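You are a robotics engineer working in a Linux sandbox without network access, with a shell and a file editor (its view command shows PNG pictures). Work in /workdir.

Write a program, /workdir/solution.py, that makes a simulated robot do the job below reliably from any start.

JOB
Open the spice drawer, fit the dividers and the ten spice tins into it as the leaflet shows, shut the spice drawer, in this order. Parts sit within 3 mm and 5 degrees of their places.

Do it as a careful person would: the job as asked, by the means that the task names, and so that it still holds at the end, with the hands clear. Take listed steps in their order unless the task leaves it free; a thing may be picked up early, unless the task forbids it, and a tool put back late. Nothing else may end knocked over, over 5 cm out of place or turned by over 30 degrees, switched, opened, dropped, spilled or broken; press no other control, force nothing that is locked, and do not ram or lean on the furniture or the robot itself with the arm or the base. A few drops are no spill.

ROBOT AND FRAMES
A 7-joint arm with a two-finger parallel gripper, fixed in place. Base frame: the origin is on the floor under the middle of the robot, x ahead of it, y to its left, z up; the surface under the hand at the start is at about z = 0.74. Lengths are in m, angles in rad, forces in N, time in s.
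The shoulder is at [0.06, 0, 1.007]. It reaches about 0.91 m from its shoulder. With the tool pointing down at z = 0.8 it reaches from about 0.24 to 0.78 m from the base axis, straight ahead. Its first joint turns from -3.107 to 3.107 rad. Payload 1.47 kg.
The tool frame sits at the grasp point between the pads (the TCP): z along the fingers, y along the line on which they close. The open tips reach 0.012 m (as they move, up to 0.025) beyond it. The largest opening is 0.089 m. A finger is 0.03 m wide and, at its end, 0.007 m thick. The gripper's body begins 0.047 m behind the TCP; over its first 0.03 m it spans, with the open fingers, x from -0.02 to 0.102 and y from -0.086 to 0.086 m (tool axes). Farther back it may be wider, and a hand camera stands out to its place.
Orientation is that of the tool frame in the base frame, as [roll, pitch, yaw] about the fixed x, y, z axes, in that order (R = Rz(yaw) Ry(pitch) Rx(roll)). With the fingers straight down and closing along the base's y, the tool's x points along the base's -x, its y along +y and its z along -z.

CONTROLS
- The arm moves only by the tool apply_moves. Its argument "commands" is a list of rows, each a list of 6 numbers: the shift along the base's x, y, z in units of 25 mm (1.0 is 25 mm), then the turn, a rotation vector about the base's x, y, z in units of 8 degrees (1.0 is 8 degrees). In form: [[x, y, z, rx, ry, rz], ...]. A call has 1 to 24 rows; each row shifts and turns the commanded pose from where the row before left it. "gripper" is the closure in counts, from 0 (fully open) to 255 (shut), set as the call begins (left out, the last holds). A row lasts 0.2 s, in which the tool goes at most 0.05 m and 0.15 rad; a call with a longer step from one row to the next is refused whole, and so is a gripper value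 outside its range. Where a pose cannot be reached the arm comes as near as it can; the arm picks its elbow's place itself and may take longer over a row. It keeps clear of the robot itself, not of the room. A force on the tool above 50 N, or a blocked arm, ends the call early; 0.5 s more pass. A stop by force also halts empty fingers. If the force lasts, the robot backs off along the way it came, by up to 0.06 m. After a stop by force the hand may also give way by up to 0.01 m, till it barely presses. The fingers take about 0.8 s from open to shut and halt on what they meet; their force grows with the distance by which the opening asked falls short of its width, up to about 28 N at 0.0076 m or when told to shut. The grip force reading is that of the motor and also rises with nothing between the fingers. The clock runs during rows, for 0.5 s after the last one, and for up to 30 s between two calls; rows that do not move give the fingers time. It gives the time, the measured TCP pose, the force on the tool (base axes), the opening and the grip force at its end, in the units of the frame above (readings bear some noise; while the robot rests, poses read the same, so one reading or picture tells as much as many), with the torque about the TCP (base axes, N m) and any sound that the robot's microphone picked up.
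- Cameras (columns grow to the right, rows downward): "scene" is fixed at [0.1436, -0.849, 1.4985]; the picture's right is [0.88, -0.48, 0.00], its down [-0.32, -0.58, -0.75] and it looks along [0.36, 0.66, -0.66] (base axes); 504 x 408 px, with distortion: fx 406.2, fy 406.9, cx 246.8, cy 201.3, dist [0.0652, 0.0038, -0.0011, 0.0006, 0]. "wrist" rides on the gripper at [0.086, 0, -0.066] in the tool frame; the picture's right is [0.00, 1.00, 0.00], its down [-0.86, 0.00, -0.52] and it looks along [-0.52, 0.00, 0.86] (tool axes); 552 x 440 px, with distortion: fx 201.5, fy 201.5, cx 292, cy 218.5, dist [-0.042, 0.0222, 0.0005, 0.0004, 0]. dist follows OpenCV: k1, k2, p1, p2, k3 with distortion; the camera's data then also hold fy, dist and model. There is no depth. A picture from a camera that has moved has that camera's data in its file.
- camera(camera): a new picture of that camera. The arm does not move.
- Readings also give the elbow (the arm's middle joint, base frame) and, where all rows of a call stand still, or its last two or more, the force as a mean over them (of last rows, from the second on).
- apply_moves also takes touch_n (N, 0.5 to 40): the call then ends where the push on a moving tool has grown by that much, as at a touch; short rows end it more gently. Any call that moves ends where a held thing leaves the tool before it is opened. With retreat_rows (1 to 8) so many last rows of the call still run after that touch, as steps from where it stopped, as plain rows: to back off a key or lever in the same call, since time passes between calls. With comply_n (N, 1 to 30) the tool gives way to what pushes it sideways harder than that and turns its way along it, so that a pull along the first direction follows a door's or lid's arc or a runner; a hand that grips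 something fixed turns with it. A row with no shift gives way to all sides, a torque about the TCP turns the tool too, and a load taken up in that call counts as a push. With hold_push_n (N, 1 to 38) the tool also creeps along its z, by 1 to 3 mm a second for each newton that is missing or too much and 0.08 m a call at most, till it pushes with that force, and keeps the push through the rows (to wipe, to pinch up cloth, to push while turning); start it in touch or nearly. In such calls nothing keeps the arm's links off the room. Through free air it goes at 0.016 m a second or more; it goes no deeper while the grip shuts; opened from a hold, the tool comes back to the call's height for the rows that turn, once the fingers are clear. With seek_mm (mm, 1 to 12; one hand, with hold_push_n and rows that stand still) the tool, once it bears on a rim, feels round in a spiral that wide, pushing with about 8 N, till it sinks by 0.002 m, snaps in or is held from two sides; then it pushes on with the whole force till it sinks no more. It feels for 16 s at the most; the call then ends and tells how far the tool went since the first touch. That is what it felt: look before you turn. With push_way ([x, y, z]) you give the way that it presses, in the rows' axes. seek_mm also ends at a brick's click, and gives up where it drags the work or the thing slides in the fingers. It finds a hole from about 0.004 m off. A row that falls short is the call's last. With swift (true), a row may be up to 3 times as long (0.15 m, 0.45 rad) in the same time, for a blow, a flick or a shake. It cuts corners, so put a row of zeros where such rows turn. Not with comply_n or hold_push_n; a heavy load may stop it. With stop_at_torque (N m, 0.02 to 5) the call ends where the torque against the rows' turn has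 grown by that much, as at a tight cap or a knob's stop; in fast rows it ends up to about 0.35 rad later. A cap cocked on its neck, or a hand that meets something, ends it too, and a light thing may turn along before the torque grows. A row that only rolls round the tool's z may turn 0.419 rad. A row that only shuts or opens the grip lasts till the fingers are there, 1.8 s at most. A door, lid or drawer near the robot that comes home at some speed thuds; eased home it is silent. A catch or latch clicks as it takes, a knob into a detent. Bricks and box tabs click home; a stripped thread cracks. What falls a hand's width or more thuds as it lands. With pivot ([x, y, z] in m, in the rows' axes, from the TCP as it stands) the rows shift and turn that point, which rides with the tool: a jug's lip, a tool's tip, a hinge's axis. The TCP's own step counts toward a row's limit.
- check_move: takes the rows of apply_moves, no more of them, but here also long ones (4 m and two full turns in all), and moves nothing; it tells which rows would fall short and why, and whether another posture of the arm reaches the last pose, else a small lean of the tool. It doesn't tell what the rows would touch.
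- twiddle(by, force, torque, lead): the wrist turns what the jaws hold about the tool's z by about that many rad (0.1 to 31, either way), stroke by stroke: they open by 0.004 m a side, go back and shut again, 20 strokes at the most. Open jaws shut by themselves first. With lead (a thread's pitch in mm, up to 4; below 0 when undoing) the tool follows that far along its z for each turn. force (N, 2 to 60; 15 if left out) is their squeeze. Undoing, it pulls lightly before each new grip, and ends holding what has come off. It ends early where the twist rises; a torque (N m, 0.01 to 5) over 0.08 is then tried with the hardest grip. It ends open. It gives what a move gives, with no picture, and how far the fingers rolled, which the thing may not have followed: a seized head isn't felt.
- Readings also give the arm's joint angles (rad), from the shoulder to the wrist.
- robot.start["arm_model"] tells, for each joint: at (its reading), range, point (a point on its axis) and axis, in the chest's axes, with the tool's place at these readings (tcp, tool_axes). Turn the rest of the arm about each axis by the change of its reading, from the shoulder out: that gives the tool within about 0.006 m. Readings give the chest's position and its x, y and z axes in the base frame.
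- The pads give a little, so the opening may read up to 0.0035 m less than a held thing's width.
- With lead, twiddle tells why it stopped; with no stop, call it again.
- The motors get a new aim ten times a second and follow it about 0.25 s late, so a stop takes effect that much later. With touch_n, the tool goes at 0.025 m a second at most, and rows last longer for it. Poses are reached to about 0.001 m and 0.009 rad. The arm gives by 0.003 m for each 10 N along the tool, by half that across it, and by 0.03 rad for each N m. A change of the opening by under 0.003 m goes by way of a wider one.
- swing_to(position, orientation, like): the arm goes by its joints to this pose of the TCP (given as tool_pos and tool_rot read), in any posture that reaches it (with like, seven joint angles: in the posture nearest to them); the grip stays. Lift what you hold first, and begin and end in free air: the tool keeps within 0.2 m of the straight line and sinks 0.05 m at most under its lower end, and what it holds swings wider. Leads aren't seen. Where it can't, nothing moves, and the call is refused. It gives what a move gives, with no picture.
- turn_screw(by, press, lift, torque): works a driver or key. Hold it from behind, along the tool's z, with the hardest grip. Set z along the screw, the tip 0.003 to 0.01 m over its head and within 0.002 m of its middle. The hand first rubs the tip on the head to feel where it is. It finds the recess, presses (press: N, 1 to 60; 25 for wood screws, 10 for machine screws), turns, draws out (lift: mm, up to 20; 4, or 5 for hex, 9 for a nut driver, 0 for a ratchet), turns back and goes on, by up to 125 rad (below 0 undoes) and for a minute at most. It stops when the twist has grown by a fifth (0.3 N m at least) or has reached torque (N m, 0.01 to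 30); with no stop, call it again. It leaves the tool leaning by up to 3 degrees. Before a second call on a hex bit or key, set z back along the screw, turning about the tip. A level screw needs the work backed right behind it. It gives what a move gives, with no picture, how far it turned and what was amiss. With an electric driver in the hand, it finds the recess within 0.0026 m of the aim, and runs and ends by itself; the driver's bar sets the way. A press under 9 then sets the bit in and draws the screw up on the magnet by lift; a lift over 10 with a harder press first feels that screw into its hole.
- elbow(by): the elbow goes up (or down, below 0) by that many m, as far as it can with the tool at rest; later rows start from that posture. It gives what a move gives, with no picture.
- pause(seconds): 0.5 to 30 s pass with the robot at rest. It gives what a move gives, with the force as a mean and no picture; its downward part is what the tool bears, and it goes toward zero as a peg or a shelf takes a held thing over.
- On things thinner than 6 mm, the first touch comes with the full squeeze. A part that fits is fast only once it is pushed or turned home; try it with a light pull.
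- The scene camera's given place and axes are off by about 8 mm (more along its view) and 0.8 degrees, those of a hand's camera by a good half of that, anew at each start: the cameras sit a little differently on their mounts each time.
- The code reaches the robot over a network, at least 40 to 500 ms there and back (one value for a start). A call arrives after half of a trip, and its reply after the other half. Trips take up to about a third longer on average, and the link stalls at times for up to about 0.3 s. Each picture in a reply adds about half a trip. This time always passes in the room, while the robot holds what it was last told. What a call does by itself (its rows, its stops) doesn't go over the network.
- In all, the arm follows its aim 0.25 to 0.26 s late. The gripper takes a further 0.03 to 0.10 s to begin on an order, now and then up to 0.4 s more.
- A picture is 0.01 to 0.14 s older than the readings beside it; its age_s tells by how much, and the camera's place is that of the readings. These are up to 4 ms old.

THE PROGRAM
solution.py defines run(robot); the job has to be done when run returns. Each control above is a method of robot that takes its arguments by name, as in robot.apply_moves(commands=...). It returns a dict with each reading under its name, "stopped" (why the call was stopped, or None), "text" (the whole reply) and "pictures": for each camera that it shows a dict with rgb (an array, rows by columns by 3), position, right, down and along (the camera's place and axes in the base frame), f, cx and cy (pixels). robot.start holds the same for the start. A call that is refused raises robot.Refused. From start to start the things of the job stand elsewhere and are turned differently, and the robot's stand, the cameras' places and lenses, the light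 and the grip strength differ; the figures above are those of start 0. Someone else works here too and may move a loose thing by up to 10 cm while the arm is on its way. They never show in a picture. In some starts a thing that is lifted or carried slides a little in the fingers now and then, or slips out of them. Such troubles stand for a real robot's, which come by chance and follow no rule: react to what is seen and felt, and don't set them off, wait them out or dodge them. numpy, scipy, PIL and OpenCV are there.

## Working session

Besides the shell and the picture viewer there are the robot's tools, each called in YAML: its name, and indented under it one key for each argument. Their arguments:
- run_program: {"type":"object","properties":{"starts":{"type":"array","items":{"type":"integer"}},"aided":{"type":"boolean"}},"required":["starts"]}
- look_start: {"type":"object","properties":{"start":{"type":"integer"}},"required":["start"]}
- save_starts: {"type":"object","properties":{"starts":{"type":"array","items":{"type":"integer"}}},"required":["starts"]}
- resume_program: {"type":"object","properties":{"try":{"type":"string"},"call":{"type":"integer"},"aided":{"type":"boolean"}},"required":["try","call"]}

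Start 0 reads:
time: 0.0
tool_pos: [0.4531, 0.2182, 1.121]
tool_rot: [3.142, 0.0, 3.141]
wrist_force: [-0.3, 0.1, 0.7]
wrist_torque: [-0.03, -0.01, 0.03]
width: 0.0888
gripper_force: 0.0
joint angles: [0.508, -0.082, -0.002, 1.691, 0.0, 1.532, -2.635]
elbow: [0.0854, 0.0156, 1.3037]
chest position: [-0.0, 0.0001, 1.0071]
chest axes: [[1.0, 0.0004, 0.0], [-0.0004, 1.0, 0.0], [0.0, 0.0, 1.0]]
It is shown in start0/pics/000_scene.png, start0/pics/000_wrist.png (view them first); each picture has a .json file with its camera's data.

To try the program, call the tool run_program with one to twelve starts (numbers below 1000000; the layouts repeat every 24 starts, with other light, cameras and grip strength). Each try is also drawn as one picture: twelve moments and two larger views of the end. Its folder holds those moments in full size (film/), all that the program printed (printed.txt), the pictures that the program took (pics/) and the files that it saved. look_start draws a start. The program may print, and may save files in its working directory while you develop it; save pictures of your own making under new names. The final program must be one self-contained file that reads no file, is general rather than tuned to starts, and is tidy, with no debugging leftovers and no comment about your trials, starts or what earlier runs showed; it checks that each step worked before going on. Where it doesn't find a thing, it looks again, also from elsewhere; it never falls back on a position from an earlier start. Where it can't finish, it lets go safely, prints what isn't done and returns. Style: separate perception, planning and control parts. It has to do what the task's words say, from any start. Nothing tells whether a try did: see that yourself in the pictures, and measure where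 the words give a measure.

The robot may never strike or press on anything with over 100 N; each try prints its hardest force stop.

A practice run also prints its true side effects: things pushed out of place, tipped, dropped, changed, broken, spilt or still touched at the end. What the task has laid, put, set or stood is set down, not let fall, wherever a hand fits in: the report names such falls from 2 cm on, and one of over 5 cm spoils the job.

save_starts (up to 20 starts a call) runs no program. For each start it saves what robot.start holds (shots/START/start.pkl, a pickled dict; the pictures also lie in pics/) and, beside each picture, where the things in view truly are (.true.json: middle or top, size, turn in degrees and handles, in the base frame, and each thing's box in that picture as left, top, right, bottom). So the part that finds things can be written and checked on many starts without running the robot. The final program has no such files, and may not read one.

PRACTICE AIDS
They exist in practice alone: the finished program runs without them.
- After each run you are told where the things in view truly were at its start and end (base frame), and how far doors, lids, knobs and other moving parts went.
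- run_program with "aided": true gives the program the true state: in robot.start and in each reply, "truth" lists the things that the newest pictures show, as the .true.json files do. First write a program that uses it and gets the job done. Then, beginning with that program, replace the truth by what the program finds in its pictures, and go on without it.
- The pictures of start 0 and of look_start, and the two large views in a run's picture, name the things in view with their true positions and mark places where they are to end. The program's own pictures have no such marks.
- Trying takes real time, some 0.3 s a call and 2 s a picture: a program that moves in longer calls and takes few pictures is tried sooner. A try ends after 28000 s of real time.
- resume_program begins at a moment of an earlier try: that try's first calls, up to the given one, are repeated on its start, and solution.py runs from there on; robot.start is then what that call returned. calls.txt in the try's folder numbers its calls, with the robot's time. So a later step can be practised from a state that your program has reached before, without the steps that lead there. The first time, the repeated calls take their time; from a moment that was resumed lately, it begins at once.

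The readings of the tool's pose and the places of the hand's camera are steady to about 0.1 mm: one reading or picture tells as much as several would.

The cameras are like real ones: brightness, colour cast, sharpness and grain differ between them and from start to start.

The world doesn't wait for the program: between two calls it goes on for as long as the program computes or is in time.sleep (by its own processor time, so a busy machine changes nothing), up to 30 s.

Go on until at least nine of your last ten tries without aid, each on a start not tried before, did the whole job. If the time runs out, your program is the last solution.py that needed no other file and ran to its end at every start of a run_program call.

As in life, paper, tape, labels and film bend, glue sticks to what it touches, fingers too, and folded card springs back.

```bash
cd /workdir; ls -laR . | head -50; cat start0/pics/*.json; nproc; free -g; python -V; pip list 2>/dev/null
```

```text
.:
total 16
drwxr-xr-x  4 agent agent 4096 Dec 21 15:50 .
drwxr-xr-x 22 root  root  4096 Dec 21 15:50 ..
drwxr-xr-x  2 agent agent 4096 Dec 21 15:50 pics
drwxr-xr-x  3 agent agent 4096 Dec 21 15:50 start0

./pics:
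total 8
drwxr-xr-x 2 agent agent 4096 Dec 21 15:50 .
drwxr-xr-x 4 agent agent 4096 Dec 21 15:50 ..

./start0:
total 12
drwxr-xr-x 3 agent agent 4096 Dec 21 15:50 .
drwxr-xr-x 4 agent agent 4096 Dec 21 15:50 ..
drwxr-xr-x 2 agent agent 4096 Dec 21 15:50 pics

./start0/pics:
total 584
drwxr-xr-x 2 agent agent   4096 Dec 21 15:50 .
drwxr-xr-x 3 agent agent   4096 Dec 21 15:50 ..
-rw-r--r-- 1 agent agent    275 Jan  1  1970 000_scene.json
-rw-r--r-- 1 agent agent 276385 Jan  1  1970 000_scene.png
-rw-r--r-- 1 agent agent    272 Jan  1  1970 000_wrist.json
-rw-r--r-- 1 agent agent 300695 Jan  1  1970 000_wrist.png
{"position": [0.1436, -0.849, 1.4985], "right": [0.8761, -0.4821, 0.0], "down": [-0.3167, -0.5757, -0.7538], "along": [0.3634, 0.6605, -0.6571], "f": 406.2, "cx": 246.8, "cy": 201.3, "fy": 406.9, "dist": [0.0652, 0.0038, -0.0011, 0.0006, 0], "model": "radial", "age_s": 0.02}{"position": [0.3662, 0.2183, 1.1877], "right": [-0.0018, 1.0, 0.0008], "down": [0.8563, 0.0011, 0.5166], "along": [0.5166, 0.0016, -0.8563], "f": 201.5, "cx": 292.0, "cy": 218.5, "fy": 201.5, "dist": [-0.042, 0.0222, 0.0005, 0.0004, 0], "model": "radial", "age_s": 0.036}2
               total        used        free      shared  buff/cache   available
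Mem:               3           0           3           0           0           3
Swap:              0           0           0
Python 3.13.15
```

View /workdir/start0/pics/000_scene.png

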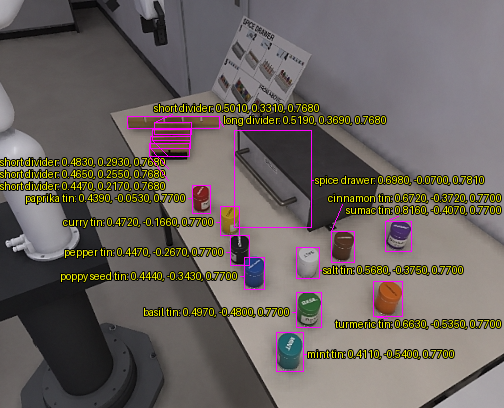

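View /workdir/start0/pics/000_wrist.png

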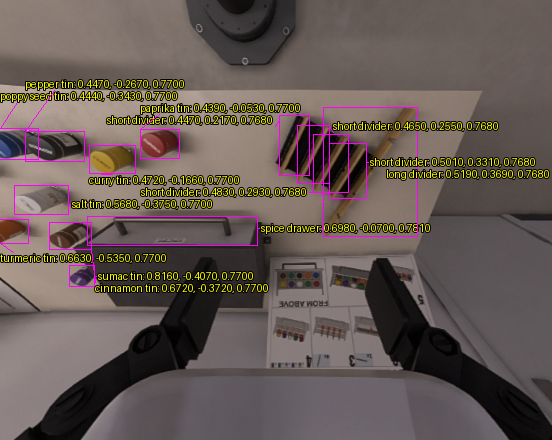

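save_starts:
  starts: [0,1,2,3,4,5,6,7,8,9,10,11,12,13,14,15,16,17,18,19]

```text
shots/0: start.pkl, pics/000_scene.true.json, pics/000_wrist.true.json
shots/1: start.pkl, pics/000_scene.true.json, pics/000_wrist.true.json
shots/2: start.pkl, pics/000_scene.true.json, pics/000_wrist.true.json
shots/3: start.pkl, pics/000_scene.true.json, pics/000_wrist.true.json
shots/4: start.pkl, pics/000_scene.true.json, pics/000_wrist.true.json
shots/5: start.pkl, pics/000_scene.true.json, pics/000_wrist.true.json
shots/6: start.pkl, pics/000_scene.true.json, pics/000_wrist.true.json
shots/7: start.pkl, pics/000_scene.true.json, pics/000_wrist.true.json
shots/8: start.pkl, pics/000_scene.true.json, pics/000_wrist.true.json
shots/9: start.pkl, pics/000_scene.true.json, pics/000_wrist.true.json
shots/10: start.pkl, pics/000_scene.true.json, pics/000_wrist.true.json
shots/11: start.pkl, pics/000_scene.true.json, pics/000_wrist.true.json
shots/12: start.pkl, pics/000_scene.true.json, pics/000_wrist.true.json
shots/13: start.pkl, pics/000_scene.true.json, pics/000_wrist.true.json
shots/14: start.pkl, pics/000_scene.true.json, pics/000_wrist.true.json
shots/15: start.pkl, pics/000_scene.true.json, pics/000_wrist.true.json
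shots/16: start.pkl, pics/000_scene.true.json, pics/000_wrist.true.json
shots/17: start.pkl, pics/000_scene.true.json, pics/000_wrist.true.json
shots/18: start.pkl, pics/000_scene.true.json, pics/000_wrist.true.json
shots/19: start.pkl, pics/000_scene.true.json, pics/000_wrist.true.json
```

```bash
cd /workdir; ls -R shots | head -30; ls pics | head; python -c "
import numpy, scipy, cv2, PIL; print(numpy.__version__, scipy.__version__, cv2.__version__, PIL.__version__)"; python -c "import matplotlib"
```

```text
shots:
0
1
10
11
12
13
14
15
16
17
18
19
2
3
4
5
6
7
8
9

shots/0:
pics
start.pkl

shots/0/pics:
000_scene.json
000_scene.png
000_scene.true.json
2.3.5 1.16.1 4.12.0 12.3.0Traceback (most recent call last):
  File "<string>", line 1, in <module>
    import matplotlib
ModuleNotFoundError: No module named 'matplotlib'
```

```bash
cd /workdir; cat shots/0/pics/000_scene.true.json; echo; python -c "
import pickle
s=pickle.load(open('shots/0/start.pkl','rb'))
for k,v in s.items():
    if k=='pictures':
        for c,p in v.items():
            print(c,{a:(b if a!='rgb' else b.shape) for a,b in p.items()})
    else: print(k,v)
"
python -c "
import cv2
for c in ['scene','wrist']:
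    im=cv2.imread(f'shots/0/pics/000_{c}.png'); cv2.imwrite(f'pics/s0_{c}.png',cv2.resize(im,None,fx=2.5,fy=2.5,interpolation=cv2.INTER_CUBIC))
"
```

```text
{"time_s": 0.0, "things": [{"name": "spice drawer", "centre": [0.698, -0.07, 0.781], "handles": [[0.606, -0.07, 0.798]], "moves": "slides", "axis": [-1.0, 0.0, 0.0], "now": 0.0, "shut_open": [0.0, 0.175], "box": [234, 130, 311, 227]}, {"name": "long divider", "centre": [0.519, 0.369, 0.768], "size": [0.313, 0.006, 0.04], "yaw": -26.0, "tilt": 0, "foot_top_z": [0.748, 0.788], "box": [127, 116, 219, 128]}, {"name": "short divider", "centre": [0.501, 0.331, 0.768], "size": [0.121, 0.006, 0.04], "yaw": -26.0, "tilt": 0, "foot_top_z": [0.748, 0.788], "box": [154, 122, 191, 134]}, {"name": "short divider", "centre": [0.483, 0.293, 0.768], "size": [0.121, 0.006, 0.04], "yaw": -26.0, "tilt": 0, "foot_top_z": [0.748, 0.788], "box": [152, 129, 190, 140]}, {"name": "short divider", "centre": [0.465, 0.255, 0.768], "size": [0.121, 0.006, 0.04], "yaw": -26.0, "tilt": 0, "foot_top_z": [0.748, 0.788], "box": [150, 136, 190, 148]}, {"name": "short divider", "centre": [0.447, 0.217, 0.768], "size": [0.121, 0.006, 0.04], "yaw": -26.0, "tilt": 0, "foot_top_z": [0.748, 0.788], "box": [149, 143, 189, 156]}, {"name": "paprika tin", "centre": [0.439, -0.053, 0.77], "size": [0.046, 0.046, 0.06], "yaw": 43.0, "tilt": 0, "foot_top_z": [0.74, 0.8], "box": [192, 185, 210, 213]}, {"name": "basil tin", "centre": [0.497, -0.48, 0.77], "size": [0.046, 0.046, 0.06], "yaw": -6.0, "tilt": 0, "foot_top_z": [0.74, 0.8], "box": [296, 292, 321, 327]}, {"name": "salt tin", "centre": [0.568, -0.375, 0.77], "size": [0.046, 0.046, 0.06], "yaw": -175.0, "tilt": 0, "foot_top_z": [0.74, 0.8], "box": [296, 247, 319, 278]}, {"name": "sumac tin", "centre": [0.816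, -0.407, 0.77], "size": [0.046, 0.046, 0.06], "yaw": -45.0, "tilt": 0, "foot_top_z": [0.74, 0.8], "box": [385, 221, 411, 251]}, {"name": "curry tin", "centre": [0.472, -0.166, 0.77], "size": [0.046, 0.046, 0.06], "yaw": 40.0, "tilt": 0, "foot_top_z": [0.74, 0.8], "box": [220, 206, 239, 235]}, {"name": "poppy seed tin", "centre": [0.444, -0.343, 0.77], "size": [0.046, 0.046, 0.06], "yaw": -164.0, "tilt": 0, "foot_top_z": [0.74, 0.8], "box": [244, 257, 264, 289]}, {"name": "turmeric tin", "centre": [0.663, -0.535, 0.77], "size": [0.046, 0.046, 0.06], "yaw": 93.0, "tilt": 0, "foot_top_z": [0.74, 0.8], "box": [373, 281, 402, 316]}, {"name": "pepper tin", "centre": [0.447, -0.267, 0.77], "size": [0.046, 0.046, 0.06], "yaw": -113.0, "tilt": 0, "foot_top_z": [0.74, 0.8], "box": [230, 235, 249, 265]}, {"name": "mint tin", "centre": [0.411, -0.54, 0.77], "size": [0.046, 0.046, 0.06], "yaw": -148.0, "tilt": 0, "foot_top_z": [0.74, 0.8], "box": [276, 332, 303, 371]}, {"name": "cinnamon tin", "centre": [0.672, -0.372, 0.77], "size": [0.046, 0.046, 0.06], "yaw": 156.0, "tilt": 0, "foot_top_z": [0.74, 0.8], "box": [331, 231, 354, 262]}]}
stopped None
text time: 0.0
tool_pos: [0.4531, 0.2182, 1.121]
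tool_rot: [3.142, 0.0, 3.141]
wrist_force: [-0.3, 0.1, 0.7]
wrist_torque: [-0.03, -0.01, 0.03]
width: 0.0888
gripper_force: 0.0
joint angles: [0.508, -0.082, -0.002, 1.691, 0.0, 1.532, -2.635]
elbow: [0.0854, 0.0156, 1.3037]
chest position: [-0.0, 0.0001, 1.0071]
chest axes: [[1.0, 0.0004, 0.0], [-0.0004, 1.0, 0.0], [0.0, 0.0, 1.0]]
time 0.0
tool_pos [0.4531, 0.2182, 1.121]
tool_rot [3.142, 0.0, 3.141]
wrist_force [-0.3, 0.1, 0.7]
wrist_torque [-0.03, -0.01, 0.03]
width 0.0888
gripper_force 0.0
joint angles [0.508, -0.082, -0.002, 1.691, 0.0, 1.532, -2.635]
elbow [0.0854, 0.0156, 1.3037]
chest position [-0.0, 0.0001, 1.0071]
chest axes [[1.0, 0.0004, 0.0], [-0.0004, 1.0, 0.0], [0.0, 0.0, 1.0]]
scene {'position': array([ 0.1436, -0.849 ,  1.4985]), 'right': array([ 0.8761, -0.4821,  0.    ]), 'down': array([-0.3167, -0.5757, -0.7538]), 'along': array([ 0.3634,  0.6605, -0.6571]), 'f': 406.2, 'cx': 246.8, 'cy': 201.3, 'fy': 406.9, 'dist': array([ 0.0652,  0.0038, -0.0011,  0.0006,  0.    ]), 'model': 'radial', 'age_s': 0.02, 'rgb': (408, 504, 3)}
wrist {'position': array([0.3662, 0.2183, 1.1877]), 'right': array([-1.8e-03,  1.0e+00,  8.0e-04]), 'down': array([0.8563, 0.0011, 0.5166]), 'along': array([ 0.5166,  0.0016, -0.8563]), 'f': 201.5, 'cx': 292.0, 'cy': 218.5, 'fy': 201.5, 'dist': array([-0.042 ,  0.0222,  0.0005,  0.0004,  0.    ]), 'model': 'radial', 'age_s': 0.036, 'rgb': (440, 552, 3)}
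arm_model {'at': [0.50841, -0.08203, -0.00209, 1.69122, -0.00017, 1.5324, -2.63562], 'range': [[-3.05433, 3.05433], [-2.02458, 2.05949], [-3.05433, 3.05433], [-0.05236, 3.15905], [-3.05433, 3.05433], [-1.65806, 3.10669], [-3.05433, 3.05433]], 'point': [[0.06, 0.0, 0.0], [0.06, 0.0, 0.0], [0.039, -0.0117, 0.292], [0.0848, 0.0137, 0.2963], [0.3867, 0.1811, 0.3606], [0.3867, 0.1811, 0.3606], [0.4531, 0.218, 0.2637]], 'axis': [[0.0, 0.0, 1.0], [-0.4868, 0.8735, 0.0], [-0.0716, -0.0399, 0.9966], [-0.485, 0.8745, 0.0002], [0.8738, 0.4847, -0.0383], [-0.4851, 0.8745, -0.0001], [0.0001, 0.0, -1.0]], 'slides': [False, False, False, False, False, False, False], 'tcp': [0.4532, 0.218, 0.1139], 'tool_axes': [[-1.0, -0.0004, -0.0001], [-0.0004, 1.0, 0.0], [0.0001, 0.0, -1.0]]}
```

View /workdir/pics/s0_scene.png

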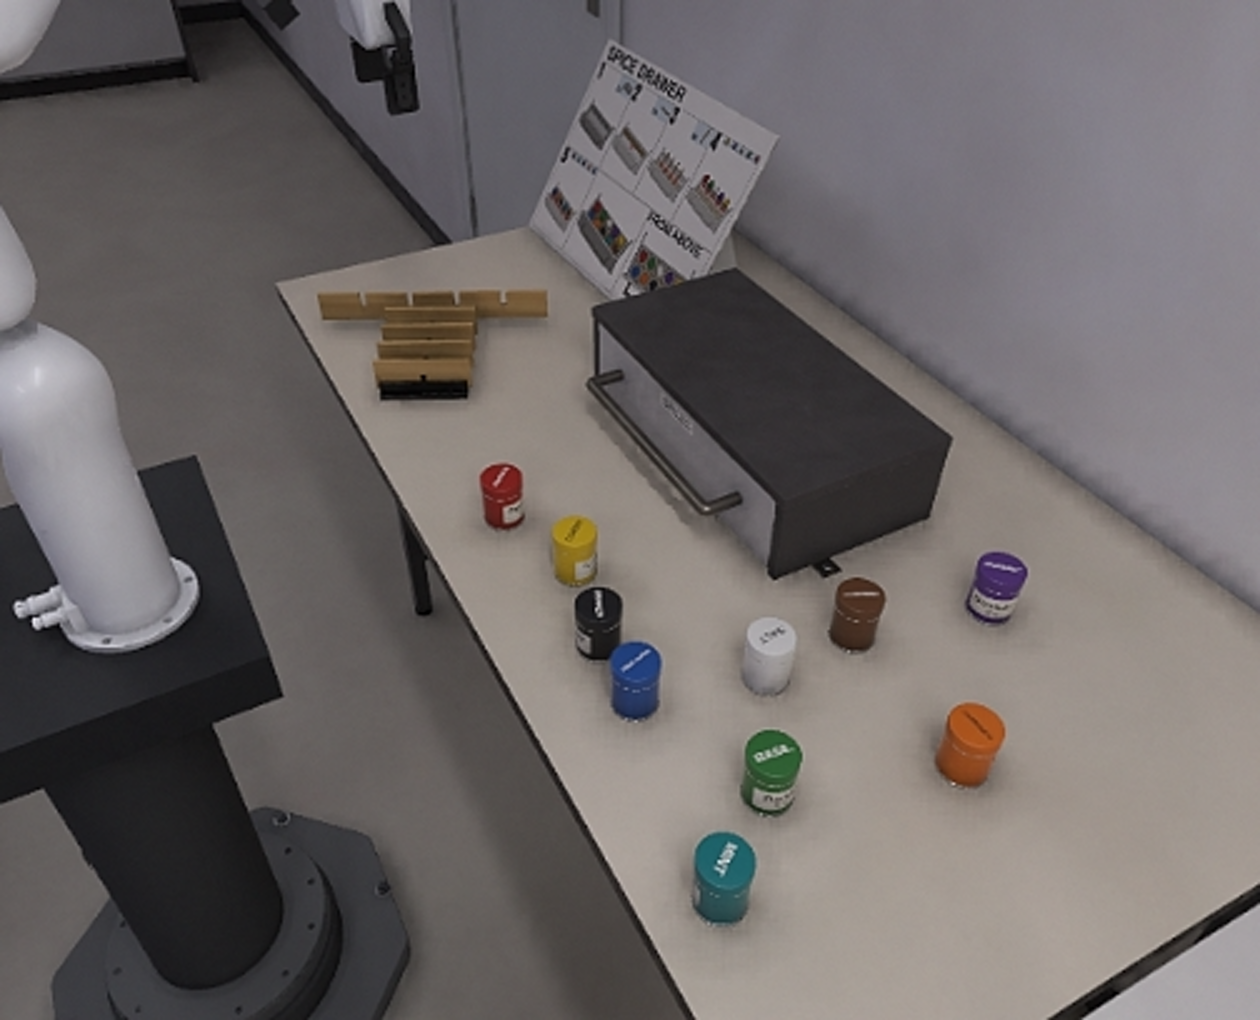

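View /workdir/pics/s0_wrist.png

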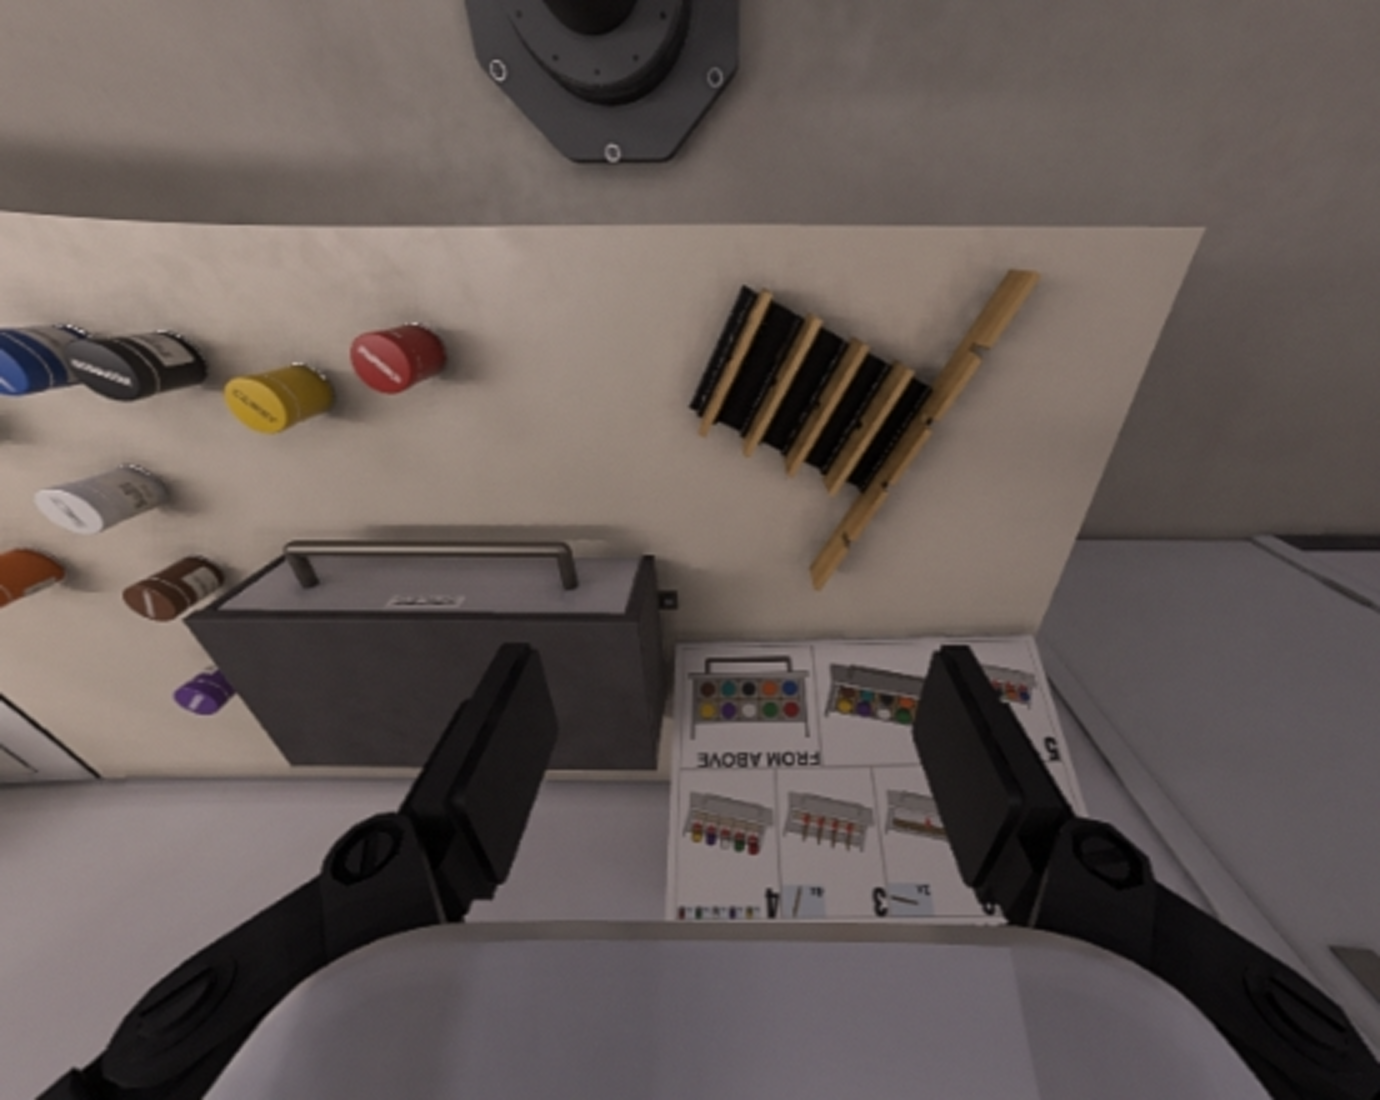

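save_starts:
  starts: [20,21,22,23,24,25,26,27,28,29,30,31,48,49]

```text
shots/20: start.pkl, pics/000_scene.true.json, pics/000_wrist.true.json
shots/21: start.pkl, pics/000_scene.true.json, pics/000_wrist.true.json
shots/22: start.pkl, pics/000_scene.true.json, pics/000_wrist.true.json
shots/23: start.pkl, pics/000_scene.true.json, pics/000_wrist.true.json
shots/24: start.pkl, pics/000_scene.true.json, pics/000_wrist.true.json
shots/25: start.pkl, pics/000_scene.true.json, pics/000_wrist.true.json
shots/26: start.pkl, pics/000_scene.true.json, pics/000_wrist.true.json
shots/27: start.pkl, pics/000_scene.true.json, pics/000_wrist.true.json
shots/28: start.pkl, pics/000_scene.true.json, pics/000_wrist.true.json
shots/29: start.pkl, pics/000_scene.true.json, pics/000_wrist.true.json
shots/30: start.pkl, pics/000_scene.true.json, pics/000_wrist.true.json
shots/31: start.pkl, pics/000_scene.true.json, pics/000_wrist.true.json
shots/48: start.pkl, pics/000_scene.true.json, pics/000_wrist.true.json
shots/49: start.pkl, pics/000_scene.true.json, pics/000_wrist.true.json
```

```bash
cd /workdir; cat > mont.py <<'E'
import cv2, numpy as np
def montage(ims, cols, labels=None):
    h=max(i.shape[0] for i in ims); w=max(i.shape[1] for i in ims)
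    rows=(len(ims)+cols-1)//cols
    out=np.zeros((rows*h,cols*w,3),np.uint8)
    for k,i in enumerate(ims):
        r,c=divmod(k,cols); out[r*h:r*h+i.shape[0],c*w:c*w+i.shape[1]]=i
        if labels: cv2.putText(out,str(labels[k]),(c*w+4,r*h+18),0,0.6,(0,255,255),2)
    return out
E
python -c "
import cv2,json
from mont import montage
for c in ['scene','wrist']:
  for j in range(2):
    ks=list(range(12*j,12*j+12))
    cv2.imwrite(f'pics/m_{c}{j}.png',montage([cv2.imread(f'shots/{k}/pics/000_{c}.png') for k in ks],4,ks))
import pickle
for k in list(range(32))+[48,49]:
    s=pickle.load(open(f'shots/{k}/start.pkl','rb'))
    T={}
    for c in ['scene','wrist']:
        for t in json.load(open(f'shots/{k}/pics/000_{c}.true.json'))['things']: T.setdefault(t['name'],t)
    d=T['spice drawer']; l=T.get('long divider',{}); sh=T.get('short divider',{})
    print(k,s['tool_pos'],s['tool_rot'][2],s['chest position'],d['centre'],d['handles'],d['axis'],d['shut_open'],l.get('centre'),l.get('size'),l.get('yaw'),sh.get('size'),len(T))
"
```

```text
0 [0.4531, 0.2182, 1.121] 3.141 [-0.0, 0.0001, 1.0071] [0.698, -0.07, 0.781] [[0.606, -0.07, 0.798]] [-1.0, 0.0, 0.0] [0.0, 0.175] [0.519, 0.369, 0.768] [0.313, 0.006, 0.04] -26.0 [0.121, 0.006, 0.04] 13
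1 [0.3626, -0.101, 1.1094] -3.14 [0.0002, -0.0002, 1.0072] [0.648, 0.08, 0.781] [[0.556, 0.08, 0.798]] [-1.0, 0.0, 0.0] [0.0, 0.175] [0.524, 0.501, 0.768] [0.313, 0.006, 0.04] -18.0 [0.121, 0.006, 0.04] 13
2 [0.4155, 0.2039, 1.0653] -3.14 [0.0, -0.0001, 1.0071] [0.698, 0.03, 0.781] [[0.606, 0.03, 0.798]] [-1.0, 0.0, 0.0] [0.0, 0.175] [0.549, 0.418, 0.768] [0.313, 0.006, 0.04] 20.0 [0.121, 0.006, 0.04] 13
3 [0.2871, 0.3663, 1.0835] 3.142 [0.0, -0.0, 1.0069] [0.648, 0.18, 0.781] [[0.556, 0.18, 0.798]] [-1.0, 0.0, 0.0] [0.0, 0.175] [0.479, 0.556, 0.768] [0.313, 0.006, 0.04] -26.0 [0.121, 0.006, 0.04] 13
4 [0.389, -0.0483, 1.1414] -3.141 [0.0, -0.0, 1.0068] [0.648, 0.08, 0.781] [[0.556, 0.08, 0.798]] [-1.0, 0.0, 0.0] [0.0, 0.175] [0.504, 0.445, 0.768] [0.313, 0.006, 0.04] -14.0 [0.121, 0.006, 0.04] 13
5 [0.4564, -0.0772, 1.0437] 3.141 [-0.0001, -0.0001, 1.0071] [0.648, 0.08, 0.781] [[0.556, 0.08, 0.798]] [-1.0, 0.0, 0.0] [0.0, 0.175] [0.487, 0.432, 0.768] [0.313, 0.006, 0.04] 4.0 [0.121, 0.006, 0.04] 13
6 [-0.037, 0.5013, 1.0399] 3.142 [0.0001, -0.0001, 1.0069] [0.402, 0.515, 0.781] [[0.337, 0.45, 0.798]] [-0.71, -0.71, 0.0] [0.0, 0.175] [-0.019, 0.75, 0.768] [0.313, 0.006, 0.04] 60.0 [0.121, 0.006, 0.04] 13
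7 [0.1187, 0.352, 1.0515] -3.141 [-0.0001, 0.0001, 1.007] [0.472, 0.444, 0.781] [[0.407, 0.379, 0.798]] [-0.71, -0.71, 0.0] [0.0, 0.175] [0.037, 0.631, 0.768] [0.313, 0.006, 0.04] 67.0 [0.121, 0.006, 0.04] 13
8 [0.3833, -0.0806, 1.134] 3.142 [0.0002, -0.0, 1.007] [0.698, -0.02, 0.781] [[0.606, -0.02, 0.798]] [-1.0, 0.0, 0.0] [0.0, 0.175] [0.526, 0.296, 0.768] [0.313, 0.006, 0.04] -1.0 [0.121, 0.006, 0.04] 13
9 [0.3782, 0.1021, 1.1305] 3.141 [0.0, -0.0001, 1.0071] [0.331, 0.585, 0.781] [[0.266, 0.52, 0.798]] [-0.71, -0.71, 0.0] [0.0, 0.175] [-0.013, 0.733, 0.768] [0.313, 0.006, 0.04] 34.0 [0.121, 0.006, 0.04] 13
10 [0.4741, -0.1088, 1.037] -3.141 [-0.0, -0.0002, 1.0069] [0.648, -0.07, 0.781] [[0.556, -0.07, 0.798]] [-1.0, 0.0, 0.0] [0.0, 0.175] [0.478, 0.285, 0.768] [0.313, 0.006, 0.04] -21.0 [0.121, 0.006, 0.04] 13
11 [0.4396, -0.144, 1.0443] -3.141 [0.0, 0.0001, 1.007] [0.698, 0.03, 0.781] [[0.606, 0.03, 0.798]] [-1.0, 0.0, 0.0] [0.0, 0.175] [0.572, 0.476, 0.768] [0.313, 0.006, 0.04] -8.0 [0.121, 0.006, 0.04] 13
12 [0.2512, 0.3089, 1.0869] -3.142 [-0.0001, 0.0001, 1.0069] [0.648, 0.08, 0.781] [[0.556, 0.08, 0.798]] [-1.0, 0.0, 0.0] [0.0, 0.175] [0.509, 0.495, 0.768] [0.313, 0.006, 0.04] 9.0 [0.121, 0.006, 0.04] 13
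13 [0.3862, 0.1866, 1.1267] -3.14 [-0.0001, -0.0, 1.0069] [0.598, 0.13, 0.781] [[0.506, 0.13, 0.798]] [-1.0, 0.0, 0.0] [0.0, 0.175] [0.456, 0.521, 0.768] [0.313, 0.006, 0.04] -3.0 [0.121, 0.006, 0.04] 13
14 [0.4267, 0.3101, 1.0379] 3.141 [0.0001, -0.0, 1.0065] [0.472, 0.444, 0.781] [[0.407, 0.379, 0.798]] [-0.71, -0.71, 0.0] [0.0, 0.175] [0.038, 0.665, 0.768] [0.313, 0.006, 0.04] 38.0 [0.121, 0.006, 0.04] 13
15 [0.3594, -0.0762, 1.0894] -3.14 [-0.0001, 0.0, 1.0069] [0.648, -0.02, 0.781] [[0.556, -0.02, 0.798]] [-1.0, 0.0, 0.0] [0.0, 0.175] [0.502, 0.395, 0.768] [0.313, 0.006, 0.04] -13.0 [0.121, 0.006, 0.04] 13
16 [0.3856, 0.2562, 1.0764] 3.142 [-0.0001, -0.0001, 1.0069] [0.698, 0.03, 0.781] [[0.606, 0.03, 0.798]] [-1.0, 0.0, 0.0] [0.0, 0.175] [0.542, 0.444, 0.768] [0.313, 0.006, 0.04] 7.0 [0.121, 0.006, 0.04] 13
17 [0.3955, -0.2409, 1.0688] -3.14 [0.0001, 0.0, 1.0069] [0.698, -0.02, 0.781] [[0.606, -0.02, 0.798]] [-1.0, 0.0, 0.0] [0.0, 0.175] [0.561, 0.383, 0.768] [0.313, 0.006, 0.04] 17.0 [0.121, 0.006, 0.04] 13
18 [0.3829, -0.0822, 1.0681] 3.141 [0.0, -0.0002, 1.0069] [0.648, -0.02, 0.781] [[0.556, -0.02, 0.798]] [-1.0, 0.0, 0.0] [0.0, 0.175] [0.496, 0.351, 0.768] [0.313, 0.006, 0.04] -9.0 [0.121, 0.006, 0.04] 13
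19 [0.1891, 0.4278, 1.0395] 3.142 [0.0002, 0.0001, 1.0071] [0.472, 0.515, 0.781] [[0.407, 0.45, 0.798]] [-0.71, -0.71, 0.0] [0.0, 0.175] [0.097, 0.634, 0.768] [0.313, 0.006, 0.04] 20.0 [0.121, 0.006, 0.04] 13
20 [0.3977, -0.034, 1.0687] 3.142 [-0.0001, -0.0001, 1.0071] [0.648, 0.03, 0.781] [[0.556, 0.03, 0.798]] [-1.0, 0.0, 0.0] [0.0, 0.175] [0.501, 0.354, 0.768] [0.313, 0.006, 0.04] 4.0 [0.121, 0.006, 0.04] 13
21 [0.3889, 0.276, 1.0586] 3.142 [-0.0001, 0.0001, 1.0069] [0.648, 0.08, 0.781] [[0.556, 0.08, 0.798]] [-1.0, 0.0, 0.0] [0.0, 0.175] [0.527, 0.465, 0.768] [0.313, 0.006, 0.04] -25.0 [0.121, 0.006, 0.04] 13
22 [0.3879, 0.2517, 1.0637] 3.141 [0.0001, -0.0001, 1.007] [0.648, 0.08, 0.781] [[0.556, 0.08, 0.798]] [-1.0, 0.0, 0.0] [0.0, 0.175] [0.484, 0.528, 0.768] [0.313, 0.006, 0.04] -4.0 [0.121, 0.006, 0.04] 13
23 [0.3589, 0.1558, 1.1068] -3.142 [0.0001, -0.0002, 1.0068] [0.648, -0.07, 0.781] [[0.556, -0.07, 0.798]] [-1.0, 0.0, 0.0] [0.0, 0.175] [0.49, 0.321, 0.768] [0.313, 0.006, 0.04] 4.0 [0.121, 0.006, 0.04] 13
24 [0.3894, -0.0416, 1.0952] -3.14 [-0.0, 0.0002, 1.0071] [0.698, -0.07, 0.781] [[0.606, -0.07, 0.798]] [-1.0, 0.0, 0.0] [0.0, 0.175] [0.519, 0.369, 0.768] [0.313, 0.006, 0.04] -26.0 [0.121, 0.006, 0.04] 13
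25 [0.2599, 0.2976, 1.0393] -3.142 [0.0, -0.0001, 1.0069] [0.648, 0.08, 0.781] [[0.556, 0.08, 0.798]] [-1.0, 0.0, 0.0] [0.0, 0.175] [0.524, 0.501, 0.768] [0.313, 0.006, 0.04] -18.0 [0.121, 0.006, 0.04] 13
26 [0.3774, 0.1047, 1.1083] -3.142 [0.0001, -0.0, 1.0068] [0.698, 0.03, 0.781] [[0.606, 0.03, 0.798]] [-1.0, 0.0, 0.0] [0.0, 0.175] [0.549, 0.418, 0.768] [0.313, 0.006, 0.04] 20.0 [0.121, 0.006, 0.04] 12
27 [0.3717, 0.0278, 1.0711] -3.141 [0.0001, -0.0001, 1.007] [0.648, 0.18, 0.781] [[0.556, 0.18, 0.798]] [-1.0, 0.0, 0.0] [0.0, 0.175] [0.479, 0.556, 0.768] [0.313, 0.006, 0.04] -26.0 [0.121, 0.006, 0.04] 13
28 [0.4577, -0.0479, 1.0559] -3.142 [0.0001, 0.0001, 1.0069] [0.648, 0.08, 0.781] [[0.556, 0.08, 0.798]] [-1.0, 0.0, 0.0] [0.0, 0.175] [0.504, 0.445, 0.768] [0.313, 0.006, 0.04] -14.0 [0.121, 0.006, 0.04] 13
29 [0.382, 0.1104, 1.0885] 3.142 [-0.0001, 0.0, 1.007] [0.648, 0.08, 0.781] [[0.556, 0.08, 0.798]] [-1.0, 0.0, 0.0] [0.0, 0.175] [0.487, 0.432, 0.768] [0.313, 0.006, 0.04] 4.0 [0.121, 0.006, 0.04] 13
30 [-0.0442, 0.5198, 1.0851] 3.142 [0.0001, -0.0, 1.0071] [0.402, 0.515, 0.781] [[0.337, 0.45, 0.798]] [-0.71, -0.71, 0.0] [0.0, 0.175] [-0.019, 0.75, 0.768] [0.313, 0.006, 0.04] 60.0 [0.121, 0.006, 0.04] 13
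31 [0.205, 0.311, 1.0357] 3.141 [0.0001, 0.0, 1.007] [0.472, 0.444, 0.781] [[0.407, 0.379, 0.798]] [-0.71, -0.71, 0.0] [0.0, 0.175] [0.037, 0.631, 0.768] [0.313, 0.006, 0.04] 67.0 [0.121, 0.006, 0.04] 13
48 [0.3576, 0.2442, 1.0993] -3.141 [-0.0002, -0.0, 1.0068] [0.698, -0.07, 0.781] [[0.606, -0.07, 0.798]] [-1.0, 0.0, 0.0] [0.0, 0.175] [0.519, 0.369, 0.768] [0.313, 0.006, 0.04] -26.0 [0.121, 0.006, 0.04] 13
49 [0.3473, 0.2044, 1.1323] -3.14 [0.0001, -0.0001, 1.007] [0.648, 0.08, 0.781] [[0.556, 0.08, 0.798]] [-1.0, 0.0, 0.0] [0.0, 0.175] [0.524, 0.501, 0.768] [0.313, 0.006, 0.04] -18.0 [0.121, 0.006, 0.04] 13
```

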